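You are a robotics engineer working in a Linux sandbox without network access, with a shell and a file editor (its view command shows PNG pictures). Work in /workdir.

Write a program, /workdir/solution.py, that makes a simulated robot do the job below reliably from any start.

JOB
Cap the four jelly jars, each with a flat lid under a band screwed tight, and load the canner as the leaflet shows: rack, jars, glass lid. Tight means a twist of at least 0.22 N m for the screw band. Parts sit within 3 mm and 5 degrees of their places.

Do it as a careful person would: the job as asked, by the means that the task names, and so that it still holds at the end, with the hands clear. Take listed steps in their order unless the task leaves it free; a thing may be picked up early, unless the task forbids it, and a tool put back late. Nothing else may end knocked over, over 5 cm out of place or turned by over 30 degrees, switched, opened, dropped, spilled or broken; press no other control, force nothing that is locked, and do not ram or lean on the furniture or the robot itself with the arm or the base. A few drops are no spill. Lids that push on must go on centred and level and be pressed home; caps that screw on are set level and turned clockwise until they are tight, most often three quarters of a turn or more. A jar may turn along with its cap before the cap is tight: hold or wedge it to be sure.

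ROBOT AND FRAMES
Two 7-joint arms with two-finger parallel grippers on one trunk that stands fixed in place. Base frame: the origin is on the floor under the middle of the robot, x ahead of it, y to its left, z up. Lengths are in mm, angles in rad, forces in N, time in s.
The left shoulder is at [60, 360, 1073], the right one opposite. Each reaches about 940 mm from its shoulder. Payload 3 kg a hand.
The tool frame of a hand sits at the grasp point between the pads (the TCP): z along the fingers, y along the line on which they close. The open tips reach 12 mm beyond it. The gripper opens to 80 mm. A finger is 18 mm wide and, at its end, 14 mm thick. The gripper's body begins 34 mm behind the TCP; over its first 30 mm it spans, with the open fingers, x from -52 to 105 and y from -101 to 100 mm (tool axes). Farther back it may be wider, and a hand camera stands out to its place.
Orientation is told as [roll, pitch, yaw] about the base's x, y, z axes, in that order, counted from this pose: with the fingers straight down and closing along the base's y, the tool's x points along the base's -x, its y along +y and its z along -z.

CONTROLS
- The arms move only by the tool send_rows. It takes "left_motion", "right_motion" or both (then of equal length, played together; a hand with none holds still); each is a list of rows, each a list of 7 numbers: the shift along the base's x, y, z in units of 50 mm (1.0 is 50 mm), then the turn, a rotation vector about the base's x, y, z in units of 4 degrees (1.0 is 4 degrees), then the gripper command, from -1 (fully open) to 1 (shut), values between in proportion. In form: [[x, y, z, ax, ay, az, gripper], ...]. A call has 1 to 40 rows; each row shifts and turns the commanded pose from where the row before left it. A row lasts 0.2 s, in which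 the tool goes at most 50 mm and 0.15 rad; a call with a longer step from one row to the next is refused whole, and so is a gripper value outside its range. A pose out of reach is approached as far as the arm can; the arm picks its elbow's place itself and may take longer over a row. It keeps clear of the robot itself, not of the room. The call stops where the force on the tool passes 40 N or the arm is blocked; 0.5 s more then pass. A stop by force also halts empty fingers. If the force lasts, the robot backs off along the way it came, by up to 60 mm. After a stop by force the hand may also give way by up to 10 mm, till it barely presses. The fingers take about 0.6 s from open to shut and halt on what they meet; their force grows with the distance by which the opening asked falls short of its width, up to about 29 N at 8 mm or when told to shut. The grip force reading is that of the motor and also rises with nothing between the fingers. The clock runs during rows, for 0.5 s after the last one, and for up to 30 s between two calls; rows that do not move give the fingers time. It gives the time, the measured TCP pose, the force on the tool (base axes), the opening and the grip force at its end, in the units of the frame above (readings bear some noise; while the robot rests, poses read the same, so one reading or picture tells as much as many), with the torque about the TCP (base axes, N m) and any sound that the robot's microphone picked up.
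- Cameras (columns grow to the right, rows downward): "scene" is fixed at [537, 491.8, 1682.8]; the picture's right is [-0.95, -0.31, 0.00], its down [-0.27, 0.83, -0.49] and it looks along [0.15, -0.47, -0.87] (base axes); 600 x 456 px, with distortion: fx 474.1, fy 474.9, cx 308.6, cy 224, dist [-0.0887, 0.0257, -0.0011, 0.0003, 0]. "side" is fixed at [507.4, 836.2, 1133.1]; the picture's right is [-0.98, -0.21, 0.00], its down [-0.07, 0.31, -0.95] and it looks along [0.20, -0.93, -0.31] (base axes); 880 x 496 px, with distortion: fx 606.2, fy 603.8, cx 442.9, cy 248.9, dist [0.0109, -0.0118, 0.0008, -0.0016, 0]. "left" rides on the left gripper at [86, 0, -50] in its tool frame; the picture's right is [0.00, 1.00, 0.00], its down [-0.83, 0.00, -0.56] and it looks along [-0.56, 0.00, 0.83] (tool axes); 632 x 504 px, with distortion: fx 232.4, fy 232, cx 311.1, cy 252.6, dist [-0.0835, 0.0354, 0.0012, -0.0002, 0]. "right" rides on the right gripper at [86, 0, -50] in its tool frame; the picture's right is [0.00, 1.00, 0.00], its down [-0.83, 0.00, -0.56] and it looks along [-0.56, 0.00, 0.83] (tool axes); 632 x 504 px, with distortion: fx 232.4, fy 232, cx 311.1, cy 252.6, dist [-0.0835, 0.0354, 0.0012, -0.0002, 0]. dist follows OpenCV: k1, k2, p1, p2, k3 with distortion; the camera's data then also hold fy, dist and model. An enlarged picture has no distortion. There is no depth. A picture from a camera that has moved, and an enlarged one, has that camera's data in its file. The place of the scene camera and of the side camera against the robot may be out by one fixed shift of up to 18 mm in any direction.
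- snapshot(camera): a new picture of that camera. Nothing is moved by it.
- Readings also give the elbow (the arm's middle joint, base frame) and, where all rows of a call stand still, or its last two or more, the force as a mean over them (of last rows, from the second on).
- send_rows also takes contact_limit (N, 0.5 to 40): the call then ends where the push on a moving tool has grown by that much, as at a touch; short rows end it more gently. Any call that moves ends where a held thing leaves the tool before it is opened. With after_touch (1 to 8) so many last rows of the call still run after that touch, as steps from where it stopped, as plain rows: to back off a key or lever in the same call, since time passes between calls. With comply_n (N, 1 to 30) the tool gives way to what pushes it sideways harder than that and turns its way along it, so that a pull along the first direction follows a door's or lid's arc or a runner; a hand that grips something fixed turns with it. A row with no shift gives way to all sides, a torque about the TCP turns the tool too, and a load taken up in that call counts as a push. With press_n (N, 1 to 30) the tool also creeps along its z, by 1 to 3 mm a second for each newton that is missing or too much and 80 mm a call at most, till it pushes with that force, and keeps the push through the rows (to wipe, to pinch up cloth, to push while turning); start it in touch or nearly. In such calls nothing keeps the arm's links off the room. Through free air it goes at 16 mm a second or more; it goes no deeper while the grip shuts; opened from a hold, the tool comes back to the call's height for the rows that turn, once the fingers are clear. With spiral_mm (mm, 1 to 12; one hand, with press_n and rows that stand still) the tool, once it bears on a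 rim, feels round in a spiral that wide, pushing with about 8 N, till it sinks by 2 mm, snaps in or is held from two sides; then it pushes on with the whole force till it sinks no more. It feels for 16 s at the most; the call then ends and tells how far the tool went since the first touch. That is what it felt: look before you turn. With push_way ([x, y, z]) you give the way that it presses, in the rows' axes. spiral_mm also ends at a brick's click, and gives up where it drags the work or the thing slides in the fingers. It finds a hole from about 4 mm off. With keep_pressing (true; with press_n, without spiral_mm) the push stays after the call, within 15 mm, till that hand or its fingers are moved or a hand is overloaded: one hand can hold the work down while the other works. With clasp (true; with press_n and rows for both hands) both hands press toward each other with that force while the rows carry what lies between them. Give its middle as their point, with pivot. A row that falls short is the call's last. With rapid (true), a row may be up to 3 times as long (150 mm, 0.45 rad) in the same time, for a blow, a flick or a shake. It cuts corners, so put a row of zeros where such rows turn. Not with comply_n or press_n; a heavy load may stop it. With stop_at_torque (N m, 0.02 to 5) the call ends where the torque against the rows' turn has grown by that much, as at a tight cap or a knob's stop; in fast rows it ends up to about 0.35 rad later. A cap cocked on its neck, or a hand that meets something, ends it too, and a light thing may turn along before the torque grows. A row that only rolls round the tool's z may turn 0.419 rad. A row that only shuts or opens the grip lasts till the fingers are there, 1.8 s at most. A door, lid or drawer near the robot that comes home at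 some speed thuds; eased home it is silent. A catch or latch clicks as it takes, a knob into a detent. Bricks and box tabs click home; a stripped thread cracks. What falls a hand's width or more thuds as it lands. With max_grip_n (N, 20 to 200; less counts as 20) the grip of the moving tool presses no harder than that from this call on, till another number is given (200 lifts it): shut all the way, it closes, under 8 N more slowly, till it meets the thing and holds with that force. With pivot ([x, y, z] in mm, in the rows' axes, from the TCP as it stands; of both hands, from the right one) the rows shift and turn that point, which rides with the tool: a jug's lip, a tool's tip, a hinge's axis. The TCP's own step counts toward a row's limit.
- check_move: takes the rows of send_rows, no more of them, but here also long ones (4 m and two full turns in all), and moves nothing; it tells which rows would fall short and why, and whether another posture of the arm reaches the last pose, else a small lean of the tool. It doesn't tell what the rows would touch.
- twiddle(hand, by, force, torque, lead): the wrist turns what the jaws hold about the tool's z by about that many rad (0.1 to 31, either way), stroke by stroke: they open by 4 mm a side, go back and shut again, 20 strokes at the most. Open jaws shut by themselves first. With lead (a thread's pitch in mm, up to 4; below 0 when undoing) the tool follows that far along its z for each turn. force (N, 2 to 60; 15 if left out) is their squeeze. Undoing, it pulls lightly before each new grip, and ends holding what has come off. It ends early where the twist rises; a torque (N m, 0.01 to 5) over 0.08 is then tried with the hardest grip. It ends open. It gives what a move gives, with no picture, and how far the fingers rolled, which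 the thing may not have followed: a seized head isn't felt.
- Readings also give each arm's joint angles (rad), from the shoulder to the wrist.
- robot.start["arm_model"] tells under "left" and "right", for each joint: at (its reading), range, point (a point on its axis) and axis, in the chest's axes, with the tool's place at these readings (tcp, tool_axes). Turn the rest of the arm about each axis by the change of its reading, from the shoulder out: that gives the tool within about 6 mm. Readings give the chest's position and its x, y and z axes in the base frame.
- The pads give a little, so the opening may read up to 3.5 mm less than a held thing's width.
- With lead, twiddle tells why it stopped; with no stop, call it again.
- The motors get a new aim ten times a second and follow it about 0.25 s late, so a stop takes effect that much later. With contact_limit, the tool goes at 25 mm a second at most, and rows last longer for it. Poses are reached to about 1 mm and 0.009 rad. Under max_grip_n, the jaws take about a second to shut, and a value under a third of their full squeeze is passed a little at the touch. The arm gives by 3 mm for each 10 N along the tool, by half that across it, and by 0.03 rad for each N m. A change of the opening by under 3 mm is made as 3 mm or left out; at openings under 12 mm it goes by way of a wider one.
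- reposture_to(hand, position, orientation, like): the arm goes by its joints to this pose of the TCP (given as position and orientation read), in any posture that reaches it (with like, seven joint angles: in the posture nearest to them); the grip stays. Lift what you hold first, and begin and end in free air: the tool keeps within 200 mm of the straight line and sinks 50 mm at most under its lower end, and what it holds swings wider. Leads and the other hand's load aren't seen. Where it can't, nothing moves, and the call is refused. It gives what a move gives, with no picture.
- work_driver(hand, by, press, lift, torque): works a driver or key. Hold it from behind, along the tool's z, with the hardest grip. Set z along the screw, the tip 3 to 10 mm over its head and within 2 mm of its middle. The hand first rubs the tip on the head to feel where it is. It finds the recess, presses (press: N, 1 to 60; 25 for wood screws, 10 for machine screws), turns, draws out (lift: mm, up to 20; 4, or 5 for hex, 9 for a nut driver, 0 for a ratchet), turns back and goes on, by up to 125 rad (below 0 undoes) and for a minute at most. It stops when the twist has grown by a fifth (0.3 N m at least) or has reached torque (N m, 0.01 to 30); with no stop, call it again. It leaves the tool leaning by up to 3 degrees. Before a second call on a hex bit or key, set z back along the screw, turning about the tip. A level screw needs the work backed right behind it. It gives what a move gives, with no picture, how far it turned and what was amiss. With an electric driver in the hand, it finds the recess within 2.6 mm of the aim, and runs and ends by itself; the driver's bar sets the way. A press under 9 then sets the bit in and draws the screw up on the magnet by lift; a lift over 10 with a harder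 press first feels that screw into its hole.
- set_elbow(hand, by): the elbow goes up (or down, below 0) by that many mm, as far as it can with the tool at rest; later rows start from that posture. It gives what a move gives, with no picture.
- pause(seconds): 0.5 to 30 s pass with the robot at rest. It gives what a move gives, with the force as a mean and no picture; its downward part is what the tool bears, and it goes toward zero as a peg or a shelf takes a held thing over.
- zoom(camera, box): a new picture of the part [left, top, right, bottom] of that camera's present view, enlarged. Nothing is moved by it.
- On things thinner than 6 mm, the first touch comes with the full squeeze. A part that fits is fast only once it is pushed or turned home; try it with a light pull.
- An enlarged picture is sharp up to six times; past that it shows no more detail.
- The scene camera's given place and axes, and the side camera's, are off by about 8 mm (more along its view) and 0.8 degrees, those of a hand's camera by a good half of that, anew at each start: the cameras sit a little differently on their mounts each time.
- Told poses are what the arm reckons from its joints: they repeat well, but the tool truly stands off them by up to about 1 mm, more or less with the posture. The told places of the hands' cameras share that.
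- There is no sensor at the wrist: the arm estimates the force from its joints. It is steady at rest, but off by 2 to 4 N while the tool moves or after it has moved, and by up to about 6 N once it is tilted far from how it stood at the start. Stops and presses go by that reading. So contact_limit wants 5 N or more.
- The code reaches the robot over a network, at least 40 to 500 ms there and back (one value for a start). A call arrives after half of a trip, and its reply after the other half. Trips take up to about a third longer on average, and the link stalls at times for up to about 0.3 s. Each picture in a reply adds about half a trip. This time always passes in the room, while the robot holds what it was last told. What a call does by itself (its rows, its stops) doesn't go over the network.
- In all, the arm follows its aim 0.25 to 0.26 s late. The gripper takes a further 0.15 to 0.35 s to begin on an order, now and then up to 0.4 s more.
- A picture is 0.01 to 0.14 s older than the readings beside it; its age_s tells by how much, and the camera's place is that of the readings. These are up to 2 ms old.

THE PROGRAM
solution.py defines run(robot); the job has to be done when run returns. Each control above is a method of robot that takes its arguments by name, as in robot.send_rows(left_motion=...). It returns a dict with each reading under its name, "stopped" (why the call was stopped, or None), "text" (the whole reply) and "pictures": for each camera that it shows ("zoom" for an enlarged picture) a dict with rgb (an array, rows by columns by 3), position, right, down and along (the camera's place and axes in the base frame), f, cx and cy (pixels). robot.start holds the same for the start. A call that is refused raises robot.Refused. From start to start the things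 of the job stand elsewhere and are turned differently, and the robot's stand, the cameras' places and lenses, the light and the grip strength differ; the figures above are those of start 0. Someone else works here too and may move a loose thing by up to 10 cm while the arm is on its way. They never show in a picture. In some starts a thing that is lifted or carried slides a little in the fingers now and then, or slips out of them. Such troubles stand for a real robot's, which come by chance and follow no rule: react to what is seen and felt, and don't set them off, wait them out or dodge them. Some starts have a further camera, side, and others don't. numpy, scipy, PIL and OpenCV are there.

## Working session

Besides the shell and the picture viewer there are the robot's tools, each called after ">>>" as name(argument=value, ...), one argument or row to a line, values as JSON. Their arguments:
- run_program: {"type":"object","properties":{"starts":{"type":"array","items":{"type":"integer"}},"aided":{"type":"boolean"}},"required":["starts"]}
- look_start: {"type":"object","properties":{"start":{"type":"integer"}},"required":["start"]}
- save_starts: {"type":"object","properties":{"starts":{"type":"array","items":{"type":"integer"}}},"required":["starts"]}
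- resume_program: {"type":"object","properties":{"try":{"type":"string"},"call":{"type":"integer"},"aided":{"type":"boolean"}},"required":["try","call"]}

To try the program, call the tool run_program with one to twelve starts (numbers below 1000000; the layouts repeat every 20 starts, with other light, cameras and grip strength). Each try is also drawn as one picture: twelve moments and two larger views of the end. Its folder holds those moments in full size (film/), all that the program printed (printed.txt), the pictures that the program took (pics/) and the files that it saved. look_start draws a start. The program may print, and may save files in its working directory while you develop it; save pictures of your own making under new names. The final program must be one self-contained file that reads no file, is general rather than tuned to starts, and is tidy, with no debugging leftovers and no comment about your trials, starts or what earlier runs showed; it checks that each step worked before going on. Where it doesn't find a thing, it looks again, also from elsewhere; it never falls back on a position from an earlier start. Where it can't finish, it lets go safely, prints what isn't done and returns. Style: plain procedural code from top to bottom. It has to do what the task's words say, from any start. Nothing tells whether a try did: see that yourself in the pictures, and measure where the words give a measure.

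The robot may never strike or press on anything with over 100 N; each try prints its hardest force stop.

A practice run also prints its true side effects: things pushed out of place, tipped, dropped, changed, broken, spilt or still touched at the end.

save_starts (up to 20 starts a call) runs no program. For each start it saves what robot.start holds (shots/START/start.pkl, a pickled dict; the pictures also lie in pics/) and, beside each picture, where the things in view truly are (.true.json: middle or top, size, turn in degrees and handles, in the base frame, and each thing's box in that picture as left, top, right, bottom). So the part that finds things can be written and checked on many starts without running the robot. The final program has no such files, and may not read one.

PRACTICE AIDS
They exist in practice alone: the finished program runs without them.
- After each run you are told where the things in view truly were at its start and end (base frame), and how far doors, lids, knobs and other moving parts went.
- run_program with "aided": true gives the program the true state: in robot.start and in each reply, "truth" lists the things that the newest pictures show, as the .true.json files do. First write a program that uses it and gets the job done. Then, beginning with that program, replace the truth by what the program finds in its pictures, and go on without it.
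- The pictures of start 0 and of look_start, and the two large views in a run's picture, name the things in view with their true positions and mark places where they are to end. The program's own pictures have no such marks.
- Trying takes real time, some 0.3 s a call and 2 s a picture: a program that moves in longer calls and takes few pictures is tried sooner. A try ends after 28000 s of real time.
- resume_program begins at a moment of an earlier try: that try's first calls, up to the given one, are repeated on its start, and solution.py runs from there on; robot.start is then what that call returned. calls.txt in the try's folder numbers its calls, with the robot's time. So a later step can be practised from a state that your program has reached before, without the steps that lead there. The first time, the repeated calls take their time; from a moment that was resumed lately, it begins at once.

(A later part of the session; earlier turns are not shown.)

View /workdir/runs/020_start1/film.png

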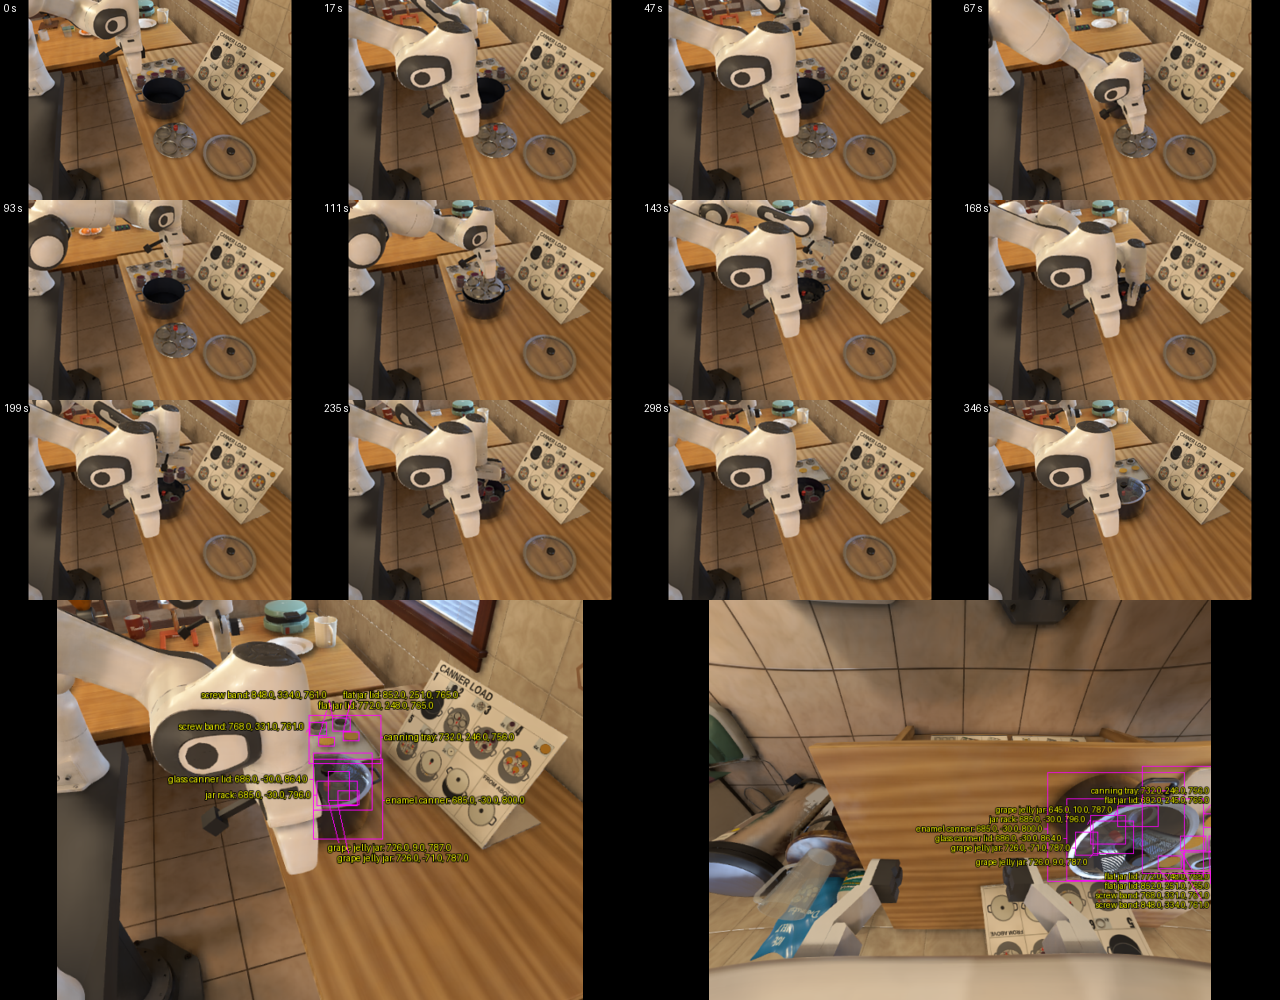

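```bash
cd /workdir && ls && ls src runs && cat build.sh sub.py lg.sh && wc -l src/*.py
```

```text
__pycache__
build.sh
cal0.npy
cal0r.npy
data.py
dev.py
geo.py
kin.py
lg.sh
lib0.py
lib1.py
mont.py
mounts.pkl
pics
runs
shots
solution.py
src
src_v1
start0
sub.py
t1.py
t10.py
t11.py
t12.py
t13.py
t14.py
t15.py
t16.py
t2.py
t3.py
t4.py
t5.py
t6.py
t7.py
t8.py
t9.py
tools_list.py
v
runs:
002_start0
003_start0
004_start0
005_start0
006_start0
007_start0
008_start0
009_start0
010_start0
011_start0
012_start0
013_start1
013_start2
013_start3
014_start10
014_start11
014_start32
014_start4
014_start5
014_start53
014_start6
014_start7
014_start74
014_start8
014_start9
014_start95
015_start0
016_start0
017_start0
018_start0
019_start0
020_start1
020_start13
020_start19
020_start2

src:
a_motion.py
b_vision.py
c_things.py
d_plan.py
e_find.py
f_handle.py
g_job.py
gather.py
y_half.py
z_debug.py
#!/bin/bash
cd /workdir; cat src/[a-g]_*.py > solution.py
[ "$1" = final ] || cat src/z_debug.py >> solution.py
python3 -m py_compile solution.py && wc -l solution.py
def sub(f,a,b,n=1):
    f='/workdir/src/'+f; s=open(f).read(); assert s.count(a)>=1 and (n==0 or s.count(a)==n),(f,a,s.count(a)); open(f,'w').write(s.replace(a,b))
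#!/bin/bash
# usage: lg.sh run [all]
f=$(ls -d /workdir/runs/$1*)
for d in $f; do echo "== $d"
if [ "$2" = all ]; then cat $d/printed.txt; else grep -v '^   \. ' $d/printed.txt; fi | grep -v '^$' | sed 's/cap_next\///; s/\[0. 0. 0.\] //; s/  */ /g; s/\[ /[/g; s/ \]/]/g' | cut -c1-${W:-170}
done
  117 src/a_motion.py
  168 src/b_vision.py
  151 src/c_things.py
  107 src/d_plan.py
  142 src/e_find.py
  140 src/f_handle.py
  295 src/g_job.py
   56 src/gather.py
   10 src/y_half.py
   52 src/z_debug.py
 1238 total
```

```bash
cd /workdir && cat src/a_*.py src/b_*.py
```

```text
"""Caps four jelly jars, then loads the canner: rack, jars, glass lid.

Things are found by fitting their outlines to the pictures of the hand cameras.
A pose is [x, y, z, yaw, tilt about x, tilt about y] in the base frame, in mm and rad.
A hand's posture is its place, its yaw, and its lean about the line on which the fingers close.
"""
import cv2
import numpy as np
from scipy.optimize import least_squares
from scipy.spatial.transform import Rotation

# ---------------------------------------------------------------- moving the arms

SHOULDER = {"left": np.array([60., 360., 1073.]), "right": np.array([60., -360., 1073.])}
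WRIST_RANGE = {"left": (-3.45, 1.85), "right": (-1.85, 3.45)}
PARK = {"left": np.array([520., 400., 1020.]), "right": np.array([520., -350., 1020.])}
FINGERS_DOWN = np.diag([-1., 1., -1.])
UP = np.array([0., 0., 1.])
CAMERA_PLACE = np.array([86., 0., -50.])
CAMERA_AXES = np.array([[0, 1, 0], [-0.827, 0, -0.562], [-0.562, 0, 0.827]]).T
state = {}


class Setback(Exception):
    """A step did not work; the robot has to look again before it goes on."""


def call(control, **arguments):
    reply = getattr(state["robot"], control)(**arguments)
    state["readings"].update(reply)
    return reply


def reading(hand, name):
    return np.array(state["readings"][f"{hand}_{name}"], float)


def heading(yaw):
    return np.array([np.cos(yaw), np.sin(yaw), 0.])


def tool_axes(yaw, lean):
    return Rotation.from_euler("xyz", [0, -lean, yaw]).as_matrix() @ FINGERS_DOWN


def bearing(hand, place):
    way = place[:2] - SHOULDER[hand][:2]
    return np.arctan2(way[1], way[0])


def tool(hand):
    axes = Rotation.from_euler("xyz", reading(hand, "orientation")).as_matrix() @ FINGERS_DOWN
    return reading(hand, "position"), axes


def posture(hand):
    """The place, yaw and lean that the hand is aimed at."""
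    place, axes = state["aim"][hand]
    middle = bearing(hand, place) + np.mean(WRIST_RANGE[hand])
    yaw = middle + (np.arctan2(-axes[0, 1], axes[1, 1]) - middle + np.pi) % (2 * np.pi) - np.pi
    return place, yaw, np.arctan2(axes[:, 2] @ heading(yaw), -axes[2, 2])


def spare_reach(hand, place, yaw, lean):
    """How much farther the arm could stretch, in mm."""
    fingers = np.sin(lean) * heading(yaw) - np.cos(lean) * UP
    way = place - 207 * fingers - SHOULDER[hand]
    along = way @ fingers
    return 710 - np.hypot(np.linalg.norm(way - along * fingers) - 88, along)


def correct_aim(hand, fully):
    """Draws the reckoned aim toward the measured pose; only partly where the gap is mere scatter."""
    (place, axes), (measured, measured_axes) = state["aim"][hand], tool(hand)
    spin = Rotation.from_matrix(measured_axes @ axes.T).as_rotvec()
    share = 1. if fully or np.linalg.norm(measured - place) > 2.5 or np.linalg.norm(spin) > 0.03 else 0.3
    state["aim"][hand] = place + share * (measured - place), Rotation.from_rotvec(share * spin).as_matrix() @ axes


def move(hand, place=None, yaw=None, lean=None, step=30., turn=0.13, pressing=False, **options):
    """Moves straight to a posture, bending inward where the line leaves the reach. False if it was stopped."""
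    start, yaw0, lean0 = posture(hand)
    place = start if place is None else np.array(place, float)
    yaw, lean = yaw0 if yaw is None else yaw, lean0 if lean is None else lean
    count = int(np.ceil(max(1, np.linalg.norm(place - start) / step, np.hypot(yaw - yaw0, lean - lean0) / turn)))
    grip = 1 - state["opening"][hand] / 40
    (here, axes), rows = state["aim"][hand], []
    for share in np.arange(1, count + 1) / count:
        there, angles = start + share * (place - start), (yaw0 + share * (yaw - yaw0), lean0 + share * (lean - lean0))
        there = there + min(0., spare_reach(hand, there, *angles) + 4) * heading(bearing(hand, there))
        spin = Rotation.from_matrix(tool_axes(*angles) @ axes.T).as_rotvec(degrees=True)
        rows.append([*((there - here) / 50).tolist(), *(spin / 4).tolist(), grip])
        here, axes = there, tool_axes(*angles)
    rows.append([0.] * 6 + [grip])
    for first in range(0, len(rows), 40):
        if call("send_rows", **{hand + "_motion": rows[first:first + 40]}, **options)["stopped"]:
            correct_aim(hand, True)
            return False
    state["aim"][hand] = here, axes
    if not pressing:
        correct_aim(hand, False)
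    return True


def go(hand, place, yaw=None, lean=None, **options):
    """A move through free air that has to arrive."""
    for _ in range(3):
        if not move(hand, place, yaw, lean, **options):
            raise Setback(f"the {hand} arm was stopped on its way")
        if np.linalg.norm(place - reading(hand, "position")) < 3:
            return
    raise Setback(f"the {hand} arm fell short of its goal")


def set_opening(hand, opening, force=200):
    state["opening"][hand] = opening
    call("send_rows", **{hand + "_motion": [[0.] * 6 + [1 - opening / 40]]}, max_grip_n=force)


# ---------------------------------------------------------------- fitting outlines to pictures

def circle(radius, z=0., middle=(0., 0.), count=60):
    """An outline: each row is a point and the level normal of the edge there."""
    turn = np.arange(count) * 2 * np.pi / count
    c, s = np.cos(turn), np.sin(turn)
    return np.c_[middle[0] + radius * c, middle[1] + radius * s, z + 0 * c, c, s]


def bar(start, end, z, count):
    way = np.subtract(end, start) / np.linalg.norm(np.subtract(end, start))
    return np.c_[np.linspace(start, end, count), np.tile([z, way[1], -way[0]], (count, 1))]


def frame_of(pose):
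    return Rotation.from_euler("zxy", pose[3:6]).as_matrix()


def placed(outline, pose):
    axes = frame_of(pose)
    return pose[:3] + outline[:, :3] @ axes.T, outline[:, 3:] @ axes[:, :2].T


def lens(picture):
    return (np.array([[picture["f"], 0, picture["cx"]], [0, picture.get("fy", picture["f"]), picture["cy"]], [0, 0, 1.]]),
            np.array(picture.get("dist", np.zeros(5)), float))


def pixels(picture, points):
    matrix, (k1, k2, p1, p2, k3) = lens(picture)
    local = (points - picture["position"]) @ picture["axes"]
    depth = np.maximum(local[..., 2], 1.)
    x, y = local[..., 0] / depth, local[..., 1] / depth
    r2 = x * x + y * y
    bend = 1 + r2 * (k1 + r2 * (k2 + r2 * k3))
    u = x * bend + 2 * p1 * x * y + p2 * (r2 + 2 * x * x)
    v = y * bend + 2 * p2 * x * y + p1 * (r2 + 2 * y * y)
    return np.clip(np.stack([u, v], -1) * np.diag(matrix)[:2] + matrix[:2, 2], -1e4, 1e4)


def mounted(picture, mount):
    """The picture with its camera's place and axes corrected for how it sits on its mount."""
    axes = Rotation.from_matrix(picture["axes"]).as_matrix()
    return dict(picture, position=picture["position"] + axes @ mount[:3],
                axes=axes @ Rotation.from_rotvec(mount[3:] / 100).as_matrix())


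def pixel_size(picture, place):
    return max((place[:3] - picture["position"]) @ picture["axes"][:, 2], 30.) / picture["f"]


def sample(picture, points, blur):
    """The log colours that the picture shows at these points of the room."""
    blur = round(blur, 1)
    if blur not in picture["shades"]:
        picture["shades"][blur] = np.log(cv2.GaussianBlur(picture["rgb"].astype(np.float32), (0, 0), blur) + 25)
    at = pixels(picture, points).astype(np.float32)
    return cv2.remap(picture["shades"][blur], at[..., 0], at[..., 1], cv2.INTER_LINEAR, borderValue=(np.nan,) * 3)


def edge_field(picture, middle, plane, size, cell):
    """The edges that the picture shows on a plane, as complex numbers of twice their direction."""
    steps = np.arange(-size, size + 1) * cell
    grid = np.stack(np.meshgrid(steps, steps, indexing="ij"), -1)
    flat = sample(picture, middle + grid @ plane[:, :2].T, max(0.6, 0.6 * cell / pixel_size(picture, middle)))
    slope = np.nan_to_num(np.gradient(flat, axis=0)) + 1j * np.nan_to_num(np.gradient(flat, axis=1))
    return (slope ** 2).sum(-1) / ((abs(slope) ** 2).sum(-1) + 0.002)


def score_maps(picture, outline, middle, plane, span, cell, yaws):
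    """How well the outline fits at each yaw and at each cell around the middle."""
    half = int(np.ceil(span / cell))
    size = half + int(np.hypot(outline[:, 0], outline[:, 1]).max() / cell) + 2
    maps = np.zeros((len(yaws), 2 * half + 1, 2 * half + 1))
    for z in np.unique(outline[:, 2]):
        field = edge_field(picture, middle + z * plane[:, 2], plane, size, cell)
        for total, yaw in zip(maps, yaws):
            points, normals = placed(outline[outline[:, 2] == z], np.array([0, 0, 0, yaw, 0, 0]))
            for (i, j), way in zip(np.rint(points[:, :2] / cell).astype(int) + size - half, normals @ [1, -1j, 0]):
                total += (field[i:i + 2 * half + 1, j:j + 2 * half + 1] * way ** 2).real
    return maps / len(outline)


def matches(pictures, outline, guess, span, cell, rises=(0.,), turns=(0.,), count=1):
    """The best poses on a grid around the guess, with their scores."""
    yaws, plane = guess[3] + np.array(turns), frame_of(guess * [1, 1, 1, 0, 1, 1])
    maps = np.array([[score_maps(p, outline, guess[:3] + rise * plane[:, 2], plane, span, cell, yaws) for rise in rises]
                     for p in pictures])
    maps = np.sort(maps, 0)[-2:].mean(0)
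    half, found = maps.shape[-1] // 2, []
    rows, columns = np.indices(maps.shape[2:])
    for _ in range(count):
        k, n, i, j = np.unravel_index(maps.argmax(), maps.shape)
        place = guess[:3] + plane @ [(i - half) * cell, (j - half) * cell, rises[k]]
        found.append((np.r_[place, yaws[n], guess[4:]], maps[k, n, i, j]))
        maps[..., np.hypot(rows - i, columns - j) * cell < 35] = -1
    return found


def edge_rays(picture, points, normals, window):
    """Sight lines to the nearest clear edge beside each point, and which of them were found."""
    steps = np.linspace(-window, window, 33)
    lines = sample(picture, points[:, None] + steps[:, None] * normals[:, None], 0.9)
    slope = np.linalg.norm(np.gradient(lines, steps, axis=1), axis=2)
    seen = np.isfinite(slope).all(1)
    slope = np.nan_to_num(slope)
    peaks = (slope[:, 1:-1] >= slope[:, :-2]) & (slope[:, 1:-1] > slope[:, 2:])
    best = (peaks * slope[:, 1:-1] * np.exp(-(steps[1:-1] / window) ** 2)).argmax(1) + 1
    before, top, after = (slope[np.arange(len(best)), best + d] for d in (-1, 0, 1))
    shift = steps[best] + window / 16 * np.clip(0.5 * (after - before) / (2 * top - before - after + 1e-9), -0.5, 0.5)
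    rays = points + shift[:, None] * normals - picture["position"]
    good = seen & peaks.any(1) & (top * pixel_size(picture, points.mean(0)) > 0.012)
    return rays / np.linalg.norm(rays, axis=1, keepdims=True), good


def edge_gaps(picture, outline, pose, rays):
    points, normals = placed(outline, pose)
    across = np.cross(rays, np.cross(frame_of(pose)[:, 2], normals))
    return ((points - picture["position"]) * across).sum(1) / np.linalg.norm(across, axis=1)


def refine(pictures, outline, pose, free, window):
    """Fits the free values of a pose to the edges; also gives the share of the outline that lies on one."""
    pose, free = pose.copy(), list(free)
    grain = max(pixel_size(p, pose) for p in pictures)
    slack = np.array([20, 20, 20, 0.5, 0.3, 0.3])[free]
    for window in np.maximum(window * np.array([1, 0.7, 0.5, 0.4]), 2.5 * grain):
        edges = [edge_rays(p, *placed(outline, pose), window) for p in pictures]
        start = pose[free]

        def gaps(values):
            pose[free] = values
            return np.concatenate([edge_gaps(p, outline, pose, rays)[good] for p, (rays, good) in zip(pictures, edges)]
                                  + [(values - start) / slack])
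        fit = least_squares(gaps, start, loss="cauchy", f_scale=window / 5, x_scale=slack)
        pose[free] = fit.x
    return pose, np.sum(abs(fit.fun[:-len(free)]) < 0.15 + 0.6 * grain) / (len(outline) * len(pictures))


def sight_lines(picture, marks, radius, guess):
    """The direction, in the camera's axes, of each round mark of a flat pattern."""
    outline = np.vstack([circle(radius, 0, mark, 20) for mark in marks])
    pose, _ = matches([picture], outline, guess, 30, 1.2, np.arange(-20, 21, 2.5), np.arange(-2, 3) * 0.02)[0]
    pose, _ = refine([picture], outline, pose, range(6), 3.)
    lines = []
    for number, mark in enumerate(marks):
        middle = np.r_[pose[:3] + frame_of(pose)[:, :2] @ mark, 0, 0, 0]
        middle, support = refine([picture], circle(radius, count=40), middle, [0, 1], 2.)
        if support > 0.6:
            lines.append((picture, number, (middle[:3] - picture["position"]) @ picture["axes"]))
    return lines


def solve_mount(lines, marks, guess):
    """The camera's shift and turn that make the sight lines to each mark meet, and how far they still miss."""
    def misses(values):
        spots = np.c_[values[7:].reshape(-1, 2), np.full(len(marks), values[6])]
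        views = [mounted(picture, values[:6]) for picture, _, _ in lines]
        return np.array([np.cross((spots[number] - view["position"]) @ view["axes"], way / np.linalg.norm(way))
                         for view, (_, number, way) in zip(views, lines)])
    start = np.r_[np.zeros(6), guess[2], (guess[:2] + marks @ frame_of(guess)[:2, :2].T).ravel()]
    weight = np.r_[[0.02] * 3, [0.1] * 3, 0.01, np.full(2 * len(marks), 0.001)]
    values = start
    for scale in (2., 0.2):
        values = least_squares(lambda v: np.r_[misses(v).ravel(), (v - start) * weight], values, loss="soft_l1", f_scale=scale).x
    return values, np.linalg.norm(misses(values), axis=1)
```

```bash
cd /workdir && cat src/c_*.py src/d_*.py
```

```text
# ---------------------------------------------------------------- the things of the job

POCKETS = np.array([[40., 40.], [40., -40.], [-40., 40.], [-40., -40.]])
HOLES = np.array([radius * heading(k * np.pi / 2)[:2] for k in range(4) for radius in (45, 62, 79)])
BAND = np.r_[circle(20.3), circle(27.9)]
HANDLES = np.vstack([bar((s * x, -16), (s * x, 16), -18, 8) for s in (-1, 1) for x in (128.5, 136.3)]
                    + [bar((s * 108, t * y), (s * 122, t * (y - 1)), -18, 4) for s in (-1, 1) for t in (-1, 1) for y in (22.5, 30)])

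# A thing's pose is the middle of its main outline. sides: edges that show only toward the camera.
# tints: (radius, z, colour). solids: upright tubes (x, inner radius, outer radius, top).
# level: the usual height of the pose; depth: how far the thing reaches below it.
# grip: the height of the TCP over the pose; width and opening: of the fingers on it and around it.
KINDS = {
    "lid": dict(outline=circle(24.3), tints=[(21.5, 0, "gold")], solids=[(0, 0, 24.3, 0)],
                level=766, depth=3, grip=8.3, width=48.5, opening=58),
    "band": dict(outline=BAND, sides=circle(27.9, -14), tints=[(24, 0, "grey")], solids=[(0, 0, 28, 0)],
                 level=768, depth=14, grip=2., width=55.7, opening=63),
    "jar": dict(outline=np.r_[circle(21.3), circle(24.4), circle(21.3, -6.5, count=30)], sides=circle(25.5, -55.4),
                tints=[(9, -6.5, "red")], solids=[(0, 0, 28, 0)], level=814, depth=60, grip=1., width=49., opening=62),
    "lidded": dict(outline=circle(24.3), sides=circle(25.5, -56.9), tints=[(22.3, 0, "gold")], solids=[(0, 0, 28, 0)],
                   level=815.5, depth=61.5, grip=1., width=49., opening=62),
    "capped": dict(outline=BAND, sides=np.r_[circle(27.9, -14), circle(25.5, -58)], tints=[(24, 0, "grey"), (12, -1, "gold")],
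                   solids=[(0, 0, 28, 0)], level=819, depth=62.6, grip=0., width=55.7, opening=63),
    "tray": dict(outline=np.vstack([bar((-145, y), (145, y), 0, 24) for y in (-127.5, -124.7, 124.7, 127.5)]
                                   + [bar((x, -107), (x, 107), 0, 18) for x in (-165, -162.2, 162.2, 165)]),
                 tints=[], solids=[(x, 0, 18, 2.5) for x in (-120, -40, 40, 120)], level=760.5, depth=10.5),
    "rack": dict(outline=np.vstack([circle(93.6)] + [circle(3.9, 0, hole, 8) for hole in HOLES]
                                   + [circle(30.2, 11, pocket, 14) for pocket in POCKETS]),
                 tints=[], solids=[(0, 0, 94, 12), (0, 0, 9, 82)], level=752, depth=2, grip=76., width=18., opening=44),
    "canner": dict(outline=np.r_[circle(101.7, count=80), circle(98.7, count=80), HANDLES], tints=[],
                   solids=[(0, 98.7, 102, 0), (120, 0, 18, -13), (-120, 0, 18, -13)], level=850, depth=100),
    "glass": dict(outline=np.r_[circle(104.8, count=90), circle(93.7, count=50), circle(15.9, 30, count=30)], tints=[],
                  solids=[(0, 0, 105, 10), (0, 0, 16, 34)], level=759, depth=9, grip=30., width=32., opening=60),
}
JARS = ("jar", "lidded", "capped")
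TRAY_GOODS = ("lid", "band") + JARS
ANGULAR = ("tray", "rack", "canner")


def things(*kinds):
    return [thing for thing in state["things"] if thing["kind"] in kinds]


def is_held(thing):
    return any(thing is held for held in state["held"].values())


def size_of(kind):
    return np.hypot(*KINDS[kind]["outline"][:, :2].T).max()


def apart(one, other):
    return np.linalg.norm(one[:2] - other[:2])


def upright(place, yaw=0.):
    return np.r_[place[:3], yaw, 0., 0.]


def solids(skip=None):
    """What stands in the room, as upright tubes: x, y, inner radius, outer radius, top."""
    found = [(*(thing["pose"][:2] + out * heading(thing["pose"][3])[:2]), inner, outer, thing["pose"][2] + top)
             for thing in state["things"] if thing is not skip and not is_held(thing)
             for out, inner, outer, top in KINDS[thing["kind"]]["solids"]]
    return np.array(found, float).reshape(-1, 5)


def ground(place):
    """The height of the tray's floor, or of the table beside the tray."""
    tray = things("tray")[0]["pose"]
    x, y, _ = abs((place[:3] - tray[:3]) @ frame_of(tray))
    return tray[2] - (6.5 if x < 165 and y < 127.5 else 10.5)


def seat(thing):
    """The pose in which the rack or the glass lid belongs."""
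    canner = things("canner")[0]["pose"]
    if thing["kind"] == "glass":
        return upright(canner[:3] + 2 * UP)
    quarters = np.round((thing["pose"][3] - canner[3]) / (np.pi / 2))
    return upright(canner[:3] - 94 * UP, canner[3] + quarters * np.pi / 2)


def pockets():
    """The poses in which the capped jars belong."""
    spots = np.c_[POCKETS, np.tile([KINDS["capped"]["depth"], 0, 0], (4, 1))]
    return [upright(spot) for spot in placed(spots, things("rack")[0]["pose"])[0]]


def in_canner(pose):
    return any(apart(pose, canner["pose"]) < 95 for canner in things("canner"))


def photograph(hand, place, radius):
    """An enlarged picture of what lies within the radius around the place."""
    here, axes = tool(hand)
    camera = dict(state["robot"].start["pictures"][hand], position=here + axes @ CAMERA_PLACE, axes=axes @ CAMERA_AXES)
    corners = pixels(mounted(camera, state["mount"][hand]), place[:3] + np.r_[circle(radius, -8), circle(radius, 8)][:, :3])
    size = np.array(camera["rgb"].shape[1::-1])
    low = np.clip(corners.min(0), 0, size - 100)
    box = np.r_[low, np.clip(corners.max(0), low + 100, size)].astype(int).tolist()
    picture = call("zoom", camera=hand, box=box)["pictures"]["zoom"]
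    picture = dict(picture, position=np.array(picture["position"], float), shades={},
                   axes=np.c_[picture["right"], picture["down"], picture["along"]])
    return mounted(picture, state["mount"][hand])


def tints_fit(pictures, kind, pose):
    """Whether the colours at this pose are those of the kind."""
    picture = min(pictures, key=lambda p: apart(p["position"], pose))
    for radius, z, wanted in KINDS[kind]["tints"]:
        colours = sample(picture, placed(circle(radius, z), pose)[0][None], 0.8)[0]
        colours = colours[np.isfinite(colours).all(1)]
        if not len(colours):
            return False
        red, green, blue = np.median(colours, 0)
        if wanted != ("red" if red - 2 * green + blue > 0.2 else "gold" if green - blue > 0.26 else "grey"):
            return False
    return True


def open_to_view(picture, thing):
    """The part of a thing's outline that lies in the picture and is hidden by nothing else."""
    outline = KINDS[thing["kind"]]["outline"]
    points = placed(outline, thing["pose"])[0]
    at = pixels(picture, points)
    seen = ((at > 0) & (at < picture["rgb"].shape[1::-1])).all(1)
    rays = points[:, None] + np.linspace(0.03, 1, 100)[:, None] * (picture["position"] - points)[:, None]
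    for x, y, inner, outer, top in solids(thing):
        radius = np.hypot(rays[..., 0] - x, rays[..., 1] - y)
        seen &= ~((radius > inner - 1) & (radius < outer + 1) & (rays[..., 2] < top)).any(1)
    for hand, held in state["held"].items():
        if held is not None:
            way = rays - reading(hand, "position") + held["grip"] * UP
            inside = np.hypot(way[..., 0], way[..., 1]) < size_of(held["kind"]) + 1
            seen &= ~(inside & (way[..., 2] < 2) & (way[..., 2] > -KINDS[held["kind"]]["depth"] - 2)).any(1)
    return outline[seen]


def fit(picture, kind, outline, guess, span, rise, tilts=()):
    """The pose of a thing near the guess, and the share of its outline that bears it out."""
    if len(outline) < 20:
        return guess, 0.
    cell = 0.6 if kind in TRAY_GOODS else 1.2
    turns = np.arange(-4, 5) * 0.02 if kind in ANGULAR else (0.,)
    tries = [matches([picture], outline, np.r_[guess[:4], tilt], span, cell, np.arange(-rise, rise + 0.1, 1.5), turns)[0]
             for tilt in [(0., 0.), *tilts]]
    free = [0, 1, 2] + [3] * (kind in ANGULAR) + [4, 5] * bool(tilts)
    return refine([picture], outline, max(tries, key=lambda entry: entry[1])[0], free, 2.5 * cell)


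# ---------------------------------------------------------------- choosing grips and viewpoints

YAWS = np.arange(-4.3, 4.3, 0.07)
LEANS = np.radians(np.arange(-20, 25, 2.))
AMPLE_ROOM = 4.


def hand_points(opening):
    """Points on the side of the hand that faces the work, in the tool frame."""
    fingers = [(x, side * (opening / 2 + out), z) for side in (-1, 1) for x in (-9.5, 0, 9.5)
               for out, z in ((0, 11.7), (5, 11.7), (10, 11.7), (14, 11.7), (18, 0), (22, -12), (26, -23), (26, -34))]
    body = [(x, y, z) for y in range(-100, 101, 4) for x, z in ((-18, -34), (18, -34), (-32, -56), (32, -56))]
    bump = [(x, y, -45) for x in range(-52, -29, 4) for y in (-20, 0, 20)]
    camera = [(x, y, -48) for x in range(69, 106, 4) for y in (-16, 0, 16)]
    return np.array(fingers + body + bump + camera, float)


def within_reach(hand, place, yaw, lean):
    low, high = WRIST_RANGE[hand]
    return low < yaw - bearing(hand, place) < high and spare_reach(hand, place, yaw, lean) > 0


def clearances(place, lean, opening, skip):
    """For each yaw, the least gap between the hand and what stands around the place."""
    local = hand_points(opening) @ tool_axes(0., lean).T
    flat = (local @ [1, 1j, 0]) * np.exp(1j * YAWS)[:, None] + place @ [1, 1j, 0]
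    z = place[2] + local[:, 2]
    tray = things("tray")[0]["pose"]
    spot = (flat - tray[:3] @ [1, 1j, 0]) * np.exp(-1j * tray[3])
    beside_rim = abs(np.maximum(abs(spot.real) - 163.5, abs(spot.imag) - 126)) - 1.6
    before_leaflet = np.maximum(tray[0] + 170 + 0.55 * (z - tray[2]) - flat.real, 1.)
    gaps = np.minimum(np.maximum(beside_rim, z - tray[2] - 2.5), before_leaflet)
    for x, y, inner, outer, top in solids(skip):
        distance = apart(np.array([x, y]), place)
        if distance < outer + 130 and top > z.min() - 10 and (distance > 10 or inner > 0):
            radius = abs(flat - x - 1j * y)
            gaps = np.minimum(gaps, np.maximum(np.maximum(inner - radius, radius - outer), z - top))
    return gaps.min(1)


def room(hand, place, lean, opening, skip):
    """The clearance for each yaw in which the arm reaches the place and can lift from it."""
    reachable = np.array([within_reach(hand, place, yaw, lean) and within_reach(hand, np.r_[place[:2], 945.], yaw, lean)
                          for yaw in YAWS])
    if not reachable.any():
        return np.full(len(YAWS), -99.)
    return np.where(reachable, np.minimum(clearances(place, lean, opening, skip), AMPLE_ROOM), -99.)


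def best_yaw(rooms, near):
    return YAWS[np.argmax(rooms - 0.25 * abs(YAWS - near))]


def plan(hand, thing, goal):
    """The grip that leaves most room both at the thing and at its goal, upright and deep if it can be."""
    kind = KINDS[thing["kind"]]
    best = dict(merit=-np.inf)
    higher = (0., 2.5, 5.) if thing["kind"] in JARS else (0.,)
    for cost, lean, grip in sorted((10 * abs(lean) + 0.2 * extra, lean, kind["grip"] + extra) for lean in LEANS for extra in higher):
        if AMPLE_ROOM - cost < best["merit"]:
            break
        putting = room(hand, goal[:3] + grip * UP, lean, kind["width"] + 5, thing)
        if putting.max() - cost > best["merit"]:
            taking = room(hand, thing["pose"][:3] + grip * UP, lean, kind["opening"], thing)
            if thing["kind"] in ANGULAR:
                taking = np.minimum(taking, np.interp(YAWS + goal[3] - thing["pose"][3], YAWS, putting))
            gap = min(taking.max(), putting.max())
            if gap - cost > best["merit"]:
                best = dict(merit=gap - cost, gap=gap, grip=grip, lean=lean, yaw=best_yaw(taking, posture(hand)[1]))
    return best


def safe_height(hand):
    """The height of the TCP at which the hand and its load clear everything on the table."""
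    held = state["held"][hand]
    hang = 12. if held is None else max(12., held["grip"] + KINDS[held["kind"]]["depth"])
    return solids()[:, 4].max(initial=KINDS["canner"]["level"]) + hang + 16


def travel(hand, place, yaw, lean):
    """Rises to a safe height and goes over the place."""
    here, level = posture(hand)[0], safe_height(hand)
    if here[2] < level - 3:
        go(hand, np.r_[here[:2], level], step=20)
    go(hand, np.r_[place[:2], max(place[2], level)], yaw, lean)


def park(hand):
    if np.linalg.norm(posture(hand)[0] - PARK[hand]) > 5:
        travel(hand, PARK[hand], 0., 0. if state["held"][hand] is None else posture(hand)[2])


def view(hand, place, radius, back, height, yaw=None, lean=0.):
    """Photographs the place with the camera that far back from it and over it, or as near to that as the arm reaches."""
    _, yaw_now, lean_now = posture(hand)
    yaw = yaw_now if yaw is None else yaw
    lean = lean if state["held"][hand] is None else lean_now
    level = safe_height(hand)
    for _, extra, turn in sorted((extra / 25 + abs(turn - yaw), extra, turn) for extra in range(0, 300, 10) for turn in YAWS):
        spot = place[:3] - (back + extra) * heading(turn) + height * UP - tool_axes(turn, lean) @ CAMERA_PLACE
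        spot[2] = max(spot[2], level)
        if within_reach(hand, spot, turn, lean):
            travel(hand, spot, turn, lean)
            return photograph(hand, place, radius)
    raise Setback("no viewpoint is within reach")
```

```bash
cd /workdir && cat src/e_*.py src/f_*.py
```

```text
# ---------------------------------------------------------------- finding things

# Where to search first: the middle of a part of the table, and how far around it.
SEARCH_AREAS = {"tray": ((740., 230.), 130), "canner": ((730., -20.), 200), "rack": ((730., -230.), 260), "glass": ((780., -330.), 230)}
SEARCH_VIEWS = ((0., 140, 320), (1.3, 140, 300), (-1.3, 140, 300), (0.6, 200, 330), (-0.6, 60, 330))
CALIBRATION_VIEWS = ((1.7, 0., 20, 180), (1.0, 0.3, 130, 200), (0., 0., 120, 180), (-1.0, -0.2, 40, 260),
                     (-1.8, 0.2, 150, 190), (-2.8, 0., 70, 190))


def search(hand, kind):
    """Finds the tray, canner, rack or glass lid: around where it last was, else all over its part of the table."""
    outline, level = KINDS[kind]["outline"], KINDS[kind]["level"]
    middle, span = SEARCH_AREAS[kind]
    areas = [(upright(np.r_[middle, level]), span)]
    for known in things(kind):
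        areas.insert(0, (upright(np.r_[known["pose"][:2], level], known["pose"][3]), 130))
        if known.get("carried"):
            areas.insert(0, (seat(known), 30))
    turns = np.arange(-0.78, 0.79, 0.06) if kind in ANGULAR else (0.,)
    for yaw, back, height in SEARCH_VIEWS:
        for guess, span in areas:
            picture = view(hand, np.r_[guess[:2], 760.], span + size_of(kind), min(back, span), height, yaw)
            for pose, _ in matches([picture], outline, guess, span, 2.5, (-12, -6, 0, 6, 12), turns, count=3):
                pose, support = fit(picture, kind, outline, pose, 8, 8)
                if support > 0.45:
                    return pose
    raise Setback(f"the {kind} was not found")


def refresh(hand, kind):
    """Searches for the one thing of a kind, unless a hand holds it, and gives its record."""
    if not things(kind):
        state["things"].append(dict(kind=kind, pose=search(hand, kind)))
    elif not is_held(things(kind)[0]):
        things(kind)[0]["pose"] = search(hand, kind)
    return things(kind)[0]


def locate(hand, thing):
    """Measures a thing's pose from close by."""
    kind = thing["kind"]
    back, height = (12, 120) if kind in TRAY_GOODS else (35, 280) if kind == "rack" else (60, 210)
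    for swing in (0., 1.):
        yaw = posture(hand)[1]
        yaw -= swing * np.sign(yaw - np.mean(WRIST_RANGE[hand]))
        picture = view(hand, thing["pose"], size_of(kind) + 22, back, height, yaw)
        pose, support = fit(picture, kind, open_to_view(picture, thing), thing["pose"], 14, 9)
        if support > 0.45 and tints_fit([picture], kind, pose):
            thing["pose"] = pose
            return pose
    raise Setback(f"the {kind} is not where it was")


def check_unmoved(hand, thing):
    """A last look, from where the hand is, before it goes down to a thing."""
    picture = photograph(hand, thing["pose"], size_of(thing["kind"]) + 12)
    outline = open_to_view(picture, thing)
    pose, support = fit(picture, thing["kind"], outline, thing["pose"], 6, 3)
    if len(outline) >= 30 and (support < 0.2 or apart(pose, thing["pose"]) > 3.5):
        raise Setback(f"the {thing['kind']} has moved")


def spot_goods(pictures, kinds, middle, span, rises=(-12, -8, -4, 0, 4)):
    """The lids, bands or jars that the pictures show around the middle."""
    seen = []
    for kind in kinds:
        guess = upright(np.r_[middle[:2], KINDS[kind]["level"]])
        for pose, score in matches(pictures, KINDS[kind]["outline"], guess, span, 1.7, rises, count=12):
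            if score > 0.5 and tints_fit(pictures, kind, pose):
                seen.append((score, kind, pose))
    goods = []
    for _, kind, pose in sorted(seen, key=lambda entry: -entry[0]):
        if all(apart(pose, other["pose"]) > 35 for other in goods):
            goods.append(dict(kind=kind, pose=pose))
    return goods


def calibrate(hand, marks, radius, guess):
    """Works out how the hand's camera sits from views of round marks; False if they do not agree."""
    side = 1 if hand == "left" else -1
    reach = np.linalg.norm(marks, axis=1).max() + radius + 25
    lines = []
    for yaw, lean, back, height in CALIBRATION_VIEWS:
        picture = view(hand, guess, reach, back, height, side * yaw, lean)
        seen = sight_lines(picture, marks, radius, guess)
        if len(seen) < len(marks) / 2:
            return False
        lines += seen
    values, misses = solve_mount(lines, marks, guess)
    if np.percentile(misses, 80) > 0.8:
        return False
    state["mount"][hand] = values[:6]
    return True


def calibrate_left():
    """Calibrates the left camera on the flat lids."""
    middle, level = np.array(SEARCH_AREAS["tray"][0]), KINDS["lid"]["level"]
    for yaw in (-1.3, 1.3, 0., -0.6):
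        picture = view("left", np.r_[middle, level], 300, 120, 290, yaw)
        lids = spot_goods([picture], ["lid"], middle, 270, (-12, -6, 0, 6, 12))[:4]
        if len(lids) >= 3:
            rays = np.array([lid["pose"][:3] for lid in lids]) - picture["position"]
            marks = (picture["position"] + rays * (level - picture["position"][2]) / rays[:, 2:])[:, :2]
            if calibrate("left", marks - marks.mean(0), 24.3, upright(np.r_[marks.mean(0), level])):
                return
    raise Setback("the left camera could not be calibrated")


def calibrate_right():
    """Calibrates the right camera on the holes of the rack."""
    for _ in range(3):
        if calibrate("right", HOLES, 3.9, search("right", "rack")):
            return
    raise Setback("the right camera could not be calibrated")


def take_stock():
    """Lists the lids, bands and jars anew, and looks from other sides until they add up to four sets."""
    tray, canner = refresh("left", "tray"), things("canner")[0]
    held = [thing for thing in things(*TRAY_GOODS) if is_held(thing)]
    for turn in (0., 0.5, -0.5):
        pictures = [view("left", tray["pose"], 300, 115, 280, yaw + turn) for yaw in (1.3, 0., -1.3)]
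        goods = [new for new in spot_goods(pictures, TRAY_GOODS, tray["pose"], 270) if not in_canner(new["pose"])]
        if any(jar.get("tight") for jar in things("capped")) and things("rack"):
            inside = [view("left", canner["pose"] - [0, 0, 31, 0, 0, 0], 110, 40, 200, yaw + turn) for yaw in (-1.3, 0.)]
            goods += spot_goods(inside, ["capped"], canner["pose"], 75, (-4, 0, 4, 8, 12))
        count = {kind: sum(thing["kind"] == kind for thing in goods + held) for kind in TRAY_GOODS}
        if (sum(count[kind] for kind in JARS) == 4 and count["lid"] == count["jar"]
                and count["band"] == count["jar"] + count["lidded"]):
            break
    outline = KINDS["tray"]["outline"]
    guess = upright(np.r_[tray["pose"][:2], KINDS["tray"]["level"]], tray["pose"][3])
    guess, _ = matches(pictures, outline, guess, 12, 1.2, (-3, 0, 3), np.arange(-2, 3) * 0.015)[0]
    tray["pose"], _ = refine(pictures, outline, guess, range(4), 2.)
    tight = [jar["pose"] for jar in things("capped") if jar.get("tight") and not is_held(jar)]
    found = [new for new in goods if new["kind"] == "capped"]
    for new in found:
        new["tight"] = state["tightened"] >= count["capped"] or any(apart(pose, new["pose"]) < 15 for pose in tight)
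    state["things"] = [thing for thing in state["things"] if thing["kind"] not in TRAY_GOODS] + goods + held


# ---------------------------------------------------------------- picking up and putting down

def lower(hand, place, yaw, lean, beyond=0.):
    """Goes down slowly to the place, or that far beyond it; gives the height over it of a touch, or None."""
    for gap, step in ((12., 5.), (4., 4.), (-beyond, 2.)):
        if posture(hand)[0][2] > place[2] + gap + 1:
            if not move(hand, place + gap * UP, yaw, lean, step=step, contact_limit=8):
                return reading(hand, "position")[2] - place[2]
    return None


def holds(hand, kind):
    return abs(reading(hand, "width") - KINDS[kind]["width"] + 1) < 3.5 and reading(hand, "gripper_force") > 8


def shut(hand, kind):
    if kind == "lid":
        set_opening(hand, KINDS[kind]["width"] - 9, 20)
    else:
        set_opening(hand, 0)
    if not holds(hand, kind):
        raise Setback(f"the {hand} hand missed the {kind}")


def let_go(hand, opening):
    set_opening(hand, opening)
    state["held"][hand] = None
    move(hand, posture(hand)[0] + 25 * UP, step=8)


def take_hold(hand, thing, grip, yaw, lean):
    place = thing["pose"][:3] + grip * UP
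    state["opening"][hand] = KINDS[thing["kind"]]["opening"]
    travel(hand, place, yaw, lean)
    go(hand, place + 40 * UP, yaw, lean, step=15)
    check_unmoved(hand, thing)
    if (lower(hand, place, yaw, lean) or 0.) > 3:
        raise Setback(f"something is in the way of the {thing['kind']}")
    shut(hand, thing["kind"])


def pick(hand, thing, goal):
    """Lifts a thing in a grip that also suits its goal."""
    if state["held"][hand] is thing:
        return
    put_back(hand)
    locate(hand, thing)
    way = plan(hand, thing, goal)
    if way["gap"] < 0:
        raise Setback(f"there is no room to grip the {thing['kind']}")
    take_hold(hand, thing, way["grip"], way["yaw"], way["lean"])
    state["held"][hand] = thing
    thing.update(grip=way["grip"], grasp=thing["pose"][3] - way["yaw"], setbacks=0)
    if not move(hand, posture(hand)[0] + 15 * UP, step=5) or not holds(hand, thing["kind"]):
        raise Setback(f"the {thing['kind']} did not come along")


def held_pose(hand):
    """Measures the pose of the held thing, which may have slid or tilted in the fingers."""
    thing = state["held"][hand]
    name, kind = thing["kind"], KINDS[thing["kind"]]
    yaw = posture(hand)[1]
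    guess = upright(reading(hand, "position") - thing["grip"] * UP, yaw + thing["grasp"])
    if holds(hand, name):
        picture = photograph(hand, guess, size_of(name) + (30 if name in JARS else 14))
        sides = kind.get("sides", kind["outline"][:0])
        outline = np.r_[kind["outline"], sides[placed(sides, guess)[1] @ heading(yaw) < -0.6]]
        tilts = [angle * heading(yaw + np.pi / 2)[:2] for angle in (-0.3, -0.2, -0.1, 0.1, 0.2, 0.3)]
        pose, support = fit(picture, name, outline, guess, 12, 9, tilts)
        if support > 0.3:
            return pose
    raise Setback(f"the {name} is not in the {hand} hand as it should be")


def levelled(hand, pose):
    """The lean that brings the held thing level, and the thing's place in the tool frame."""
    _, yaw, lean = posture(hand)
    here, axes = tool(hand)
    tilt = frame_of(pose)[:, 2] @ heading(yaw)
    if abs(tilt) > (0.06 if state["held"][hand]["kind"] == "lid" else 0.02):
        lean -= tilt
    return lean, (pose[:3] - here) @ axes * [1, 0, 1]


def put(hand, goal, base=None, hover=35.):
    """Sets the held thing down at the goal, on or in the base, and lets go once it bears there."""
    thing = state["held"][hand]
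    name, kind = thing["kind"], KINDS[thing["kind"]]
    _, yaw, lean = posture(hand)
    place = goal[:3] + thing["grip"] * UP
    rooms = room(hand, place, lean, kind["width"] + 5, thing)
    if rooms.max() < -0.5:
        raise Setback(f"there is no room to set the {name} down")
    yaw = goal[3] - thing["grasp"] if name in ANGULAR else best_yaw(rooms, yaw)
    travel(hand, place, yaw, lean)
    if posture(hand)[0][2] > place[2] + hover + 5:
        go(hand, place + hover * UP, yaw, lean, step=15)
    pose = held_pose(hand)
    if base is not None:
        check_unmoved(hand, base)
    lean, offset = levelled(hand, pose)
    if name in ANGULAR:
        yaw += goal[3] - pose[3]
    place = goal[:3] - tool_axes(yaw, lean) @ offset
    if apart(place, posture(hand)[0]) > 2 or abs(lean - posture(hand)[2]) > 0.02:
        go(hand, np.r_[place[:2], posture(hand)[0][2]], yaw, lean, step=5, turn=0.05)
    touch = lower(hand, place, yaw, lean, beyond=7)
    if touch is None or touch > 4:
        raise Setback(f"the {name} did not come to rest at its place")
    thing["pose"] = goal.copy()
    let_go(hand, kind["width"] + 5 if name == "capped" else kind["opening"])


def free_spots(thing):
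    """Poses on the tray's two outer rows that have room for the thing."""
    spots = np.array([(x, y, KINDS[thing["kind"]]["depth"] - 6.5, 0, 0) for x in range(-120, 121, 10) for y in (-83, 83)])
    others = [other["pose"] for other in things(*TRAY_GOODS) if other is not thing]
    return [upright(spot) for spot in placed(spots, things("tray")[0]["pose"])[0]
            if all(apart(spot, other) > 74 for other in others)]


def put_back(hand):
    """Empties the hand: its load goes back where it came from, or to a free spot nearby."""
    thing = state["held"][hand]
    if thing is None:
        return
    goal = upright(thing["pose"], thing["pose"][3])
    if thing["kind"] in TRAY_GOODS and any(apart(goal, other["pose"]) < 58 for other in things(*TRAY_GOODS) if other is not thing):
        goal = min(free_spots(thing), key=lambda spot: apart(spot, goal), default=goal)
    try:
        put(hand, goal)
    except Setback:
        place, (_, yaw, lean) = goal[:3] + thing["grip"] * UP, posture(hand)
        yaw = best_yaw(room(hand, place, lean, KINDS[thing["kind"]]["opening"], thing), yaw)
        travel(hand, place, yaw, lean)
        lower(hand, place, yaw, lean, beyond=7)
        let_go(hand, KINDS[thing["kind"]]["opening"])
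        raise
```

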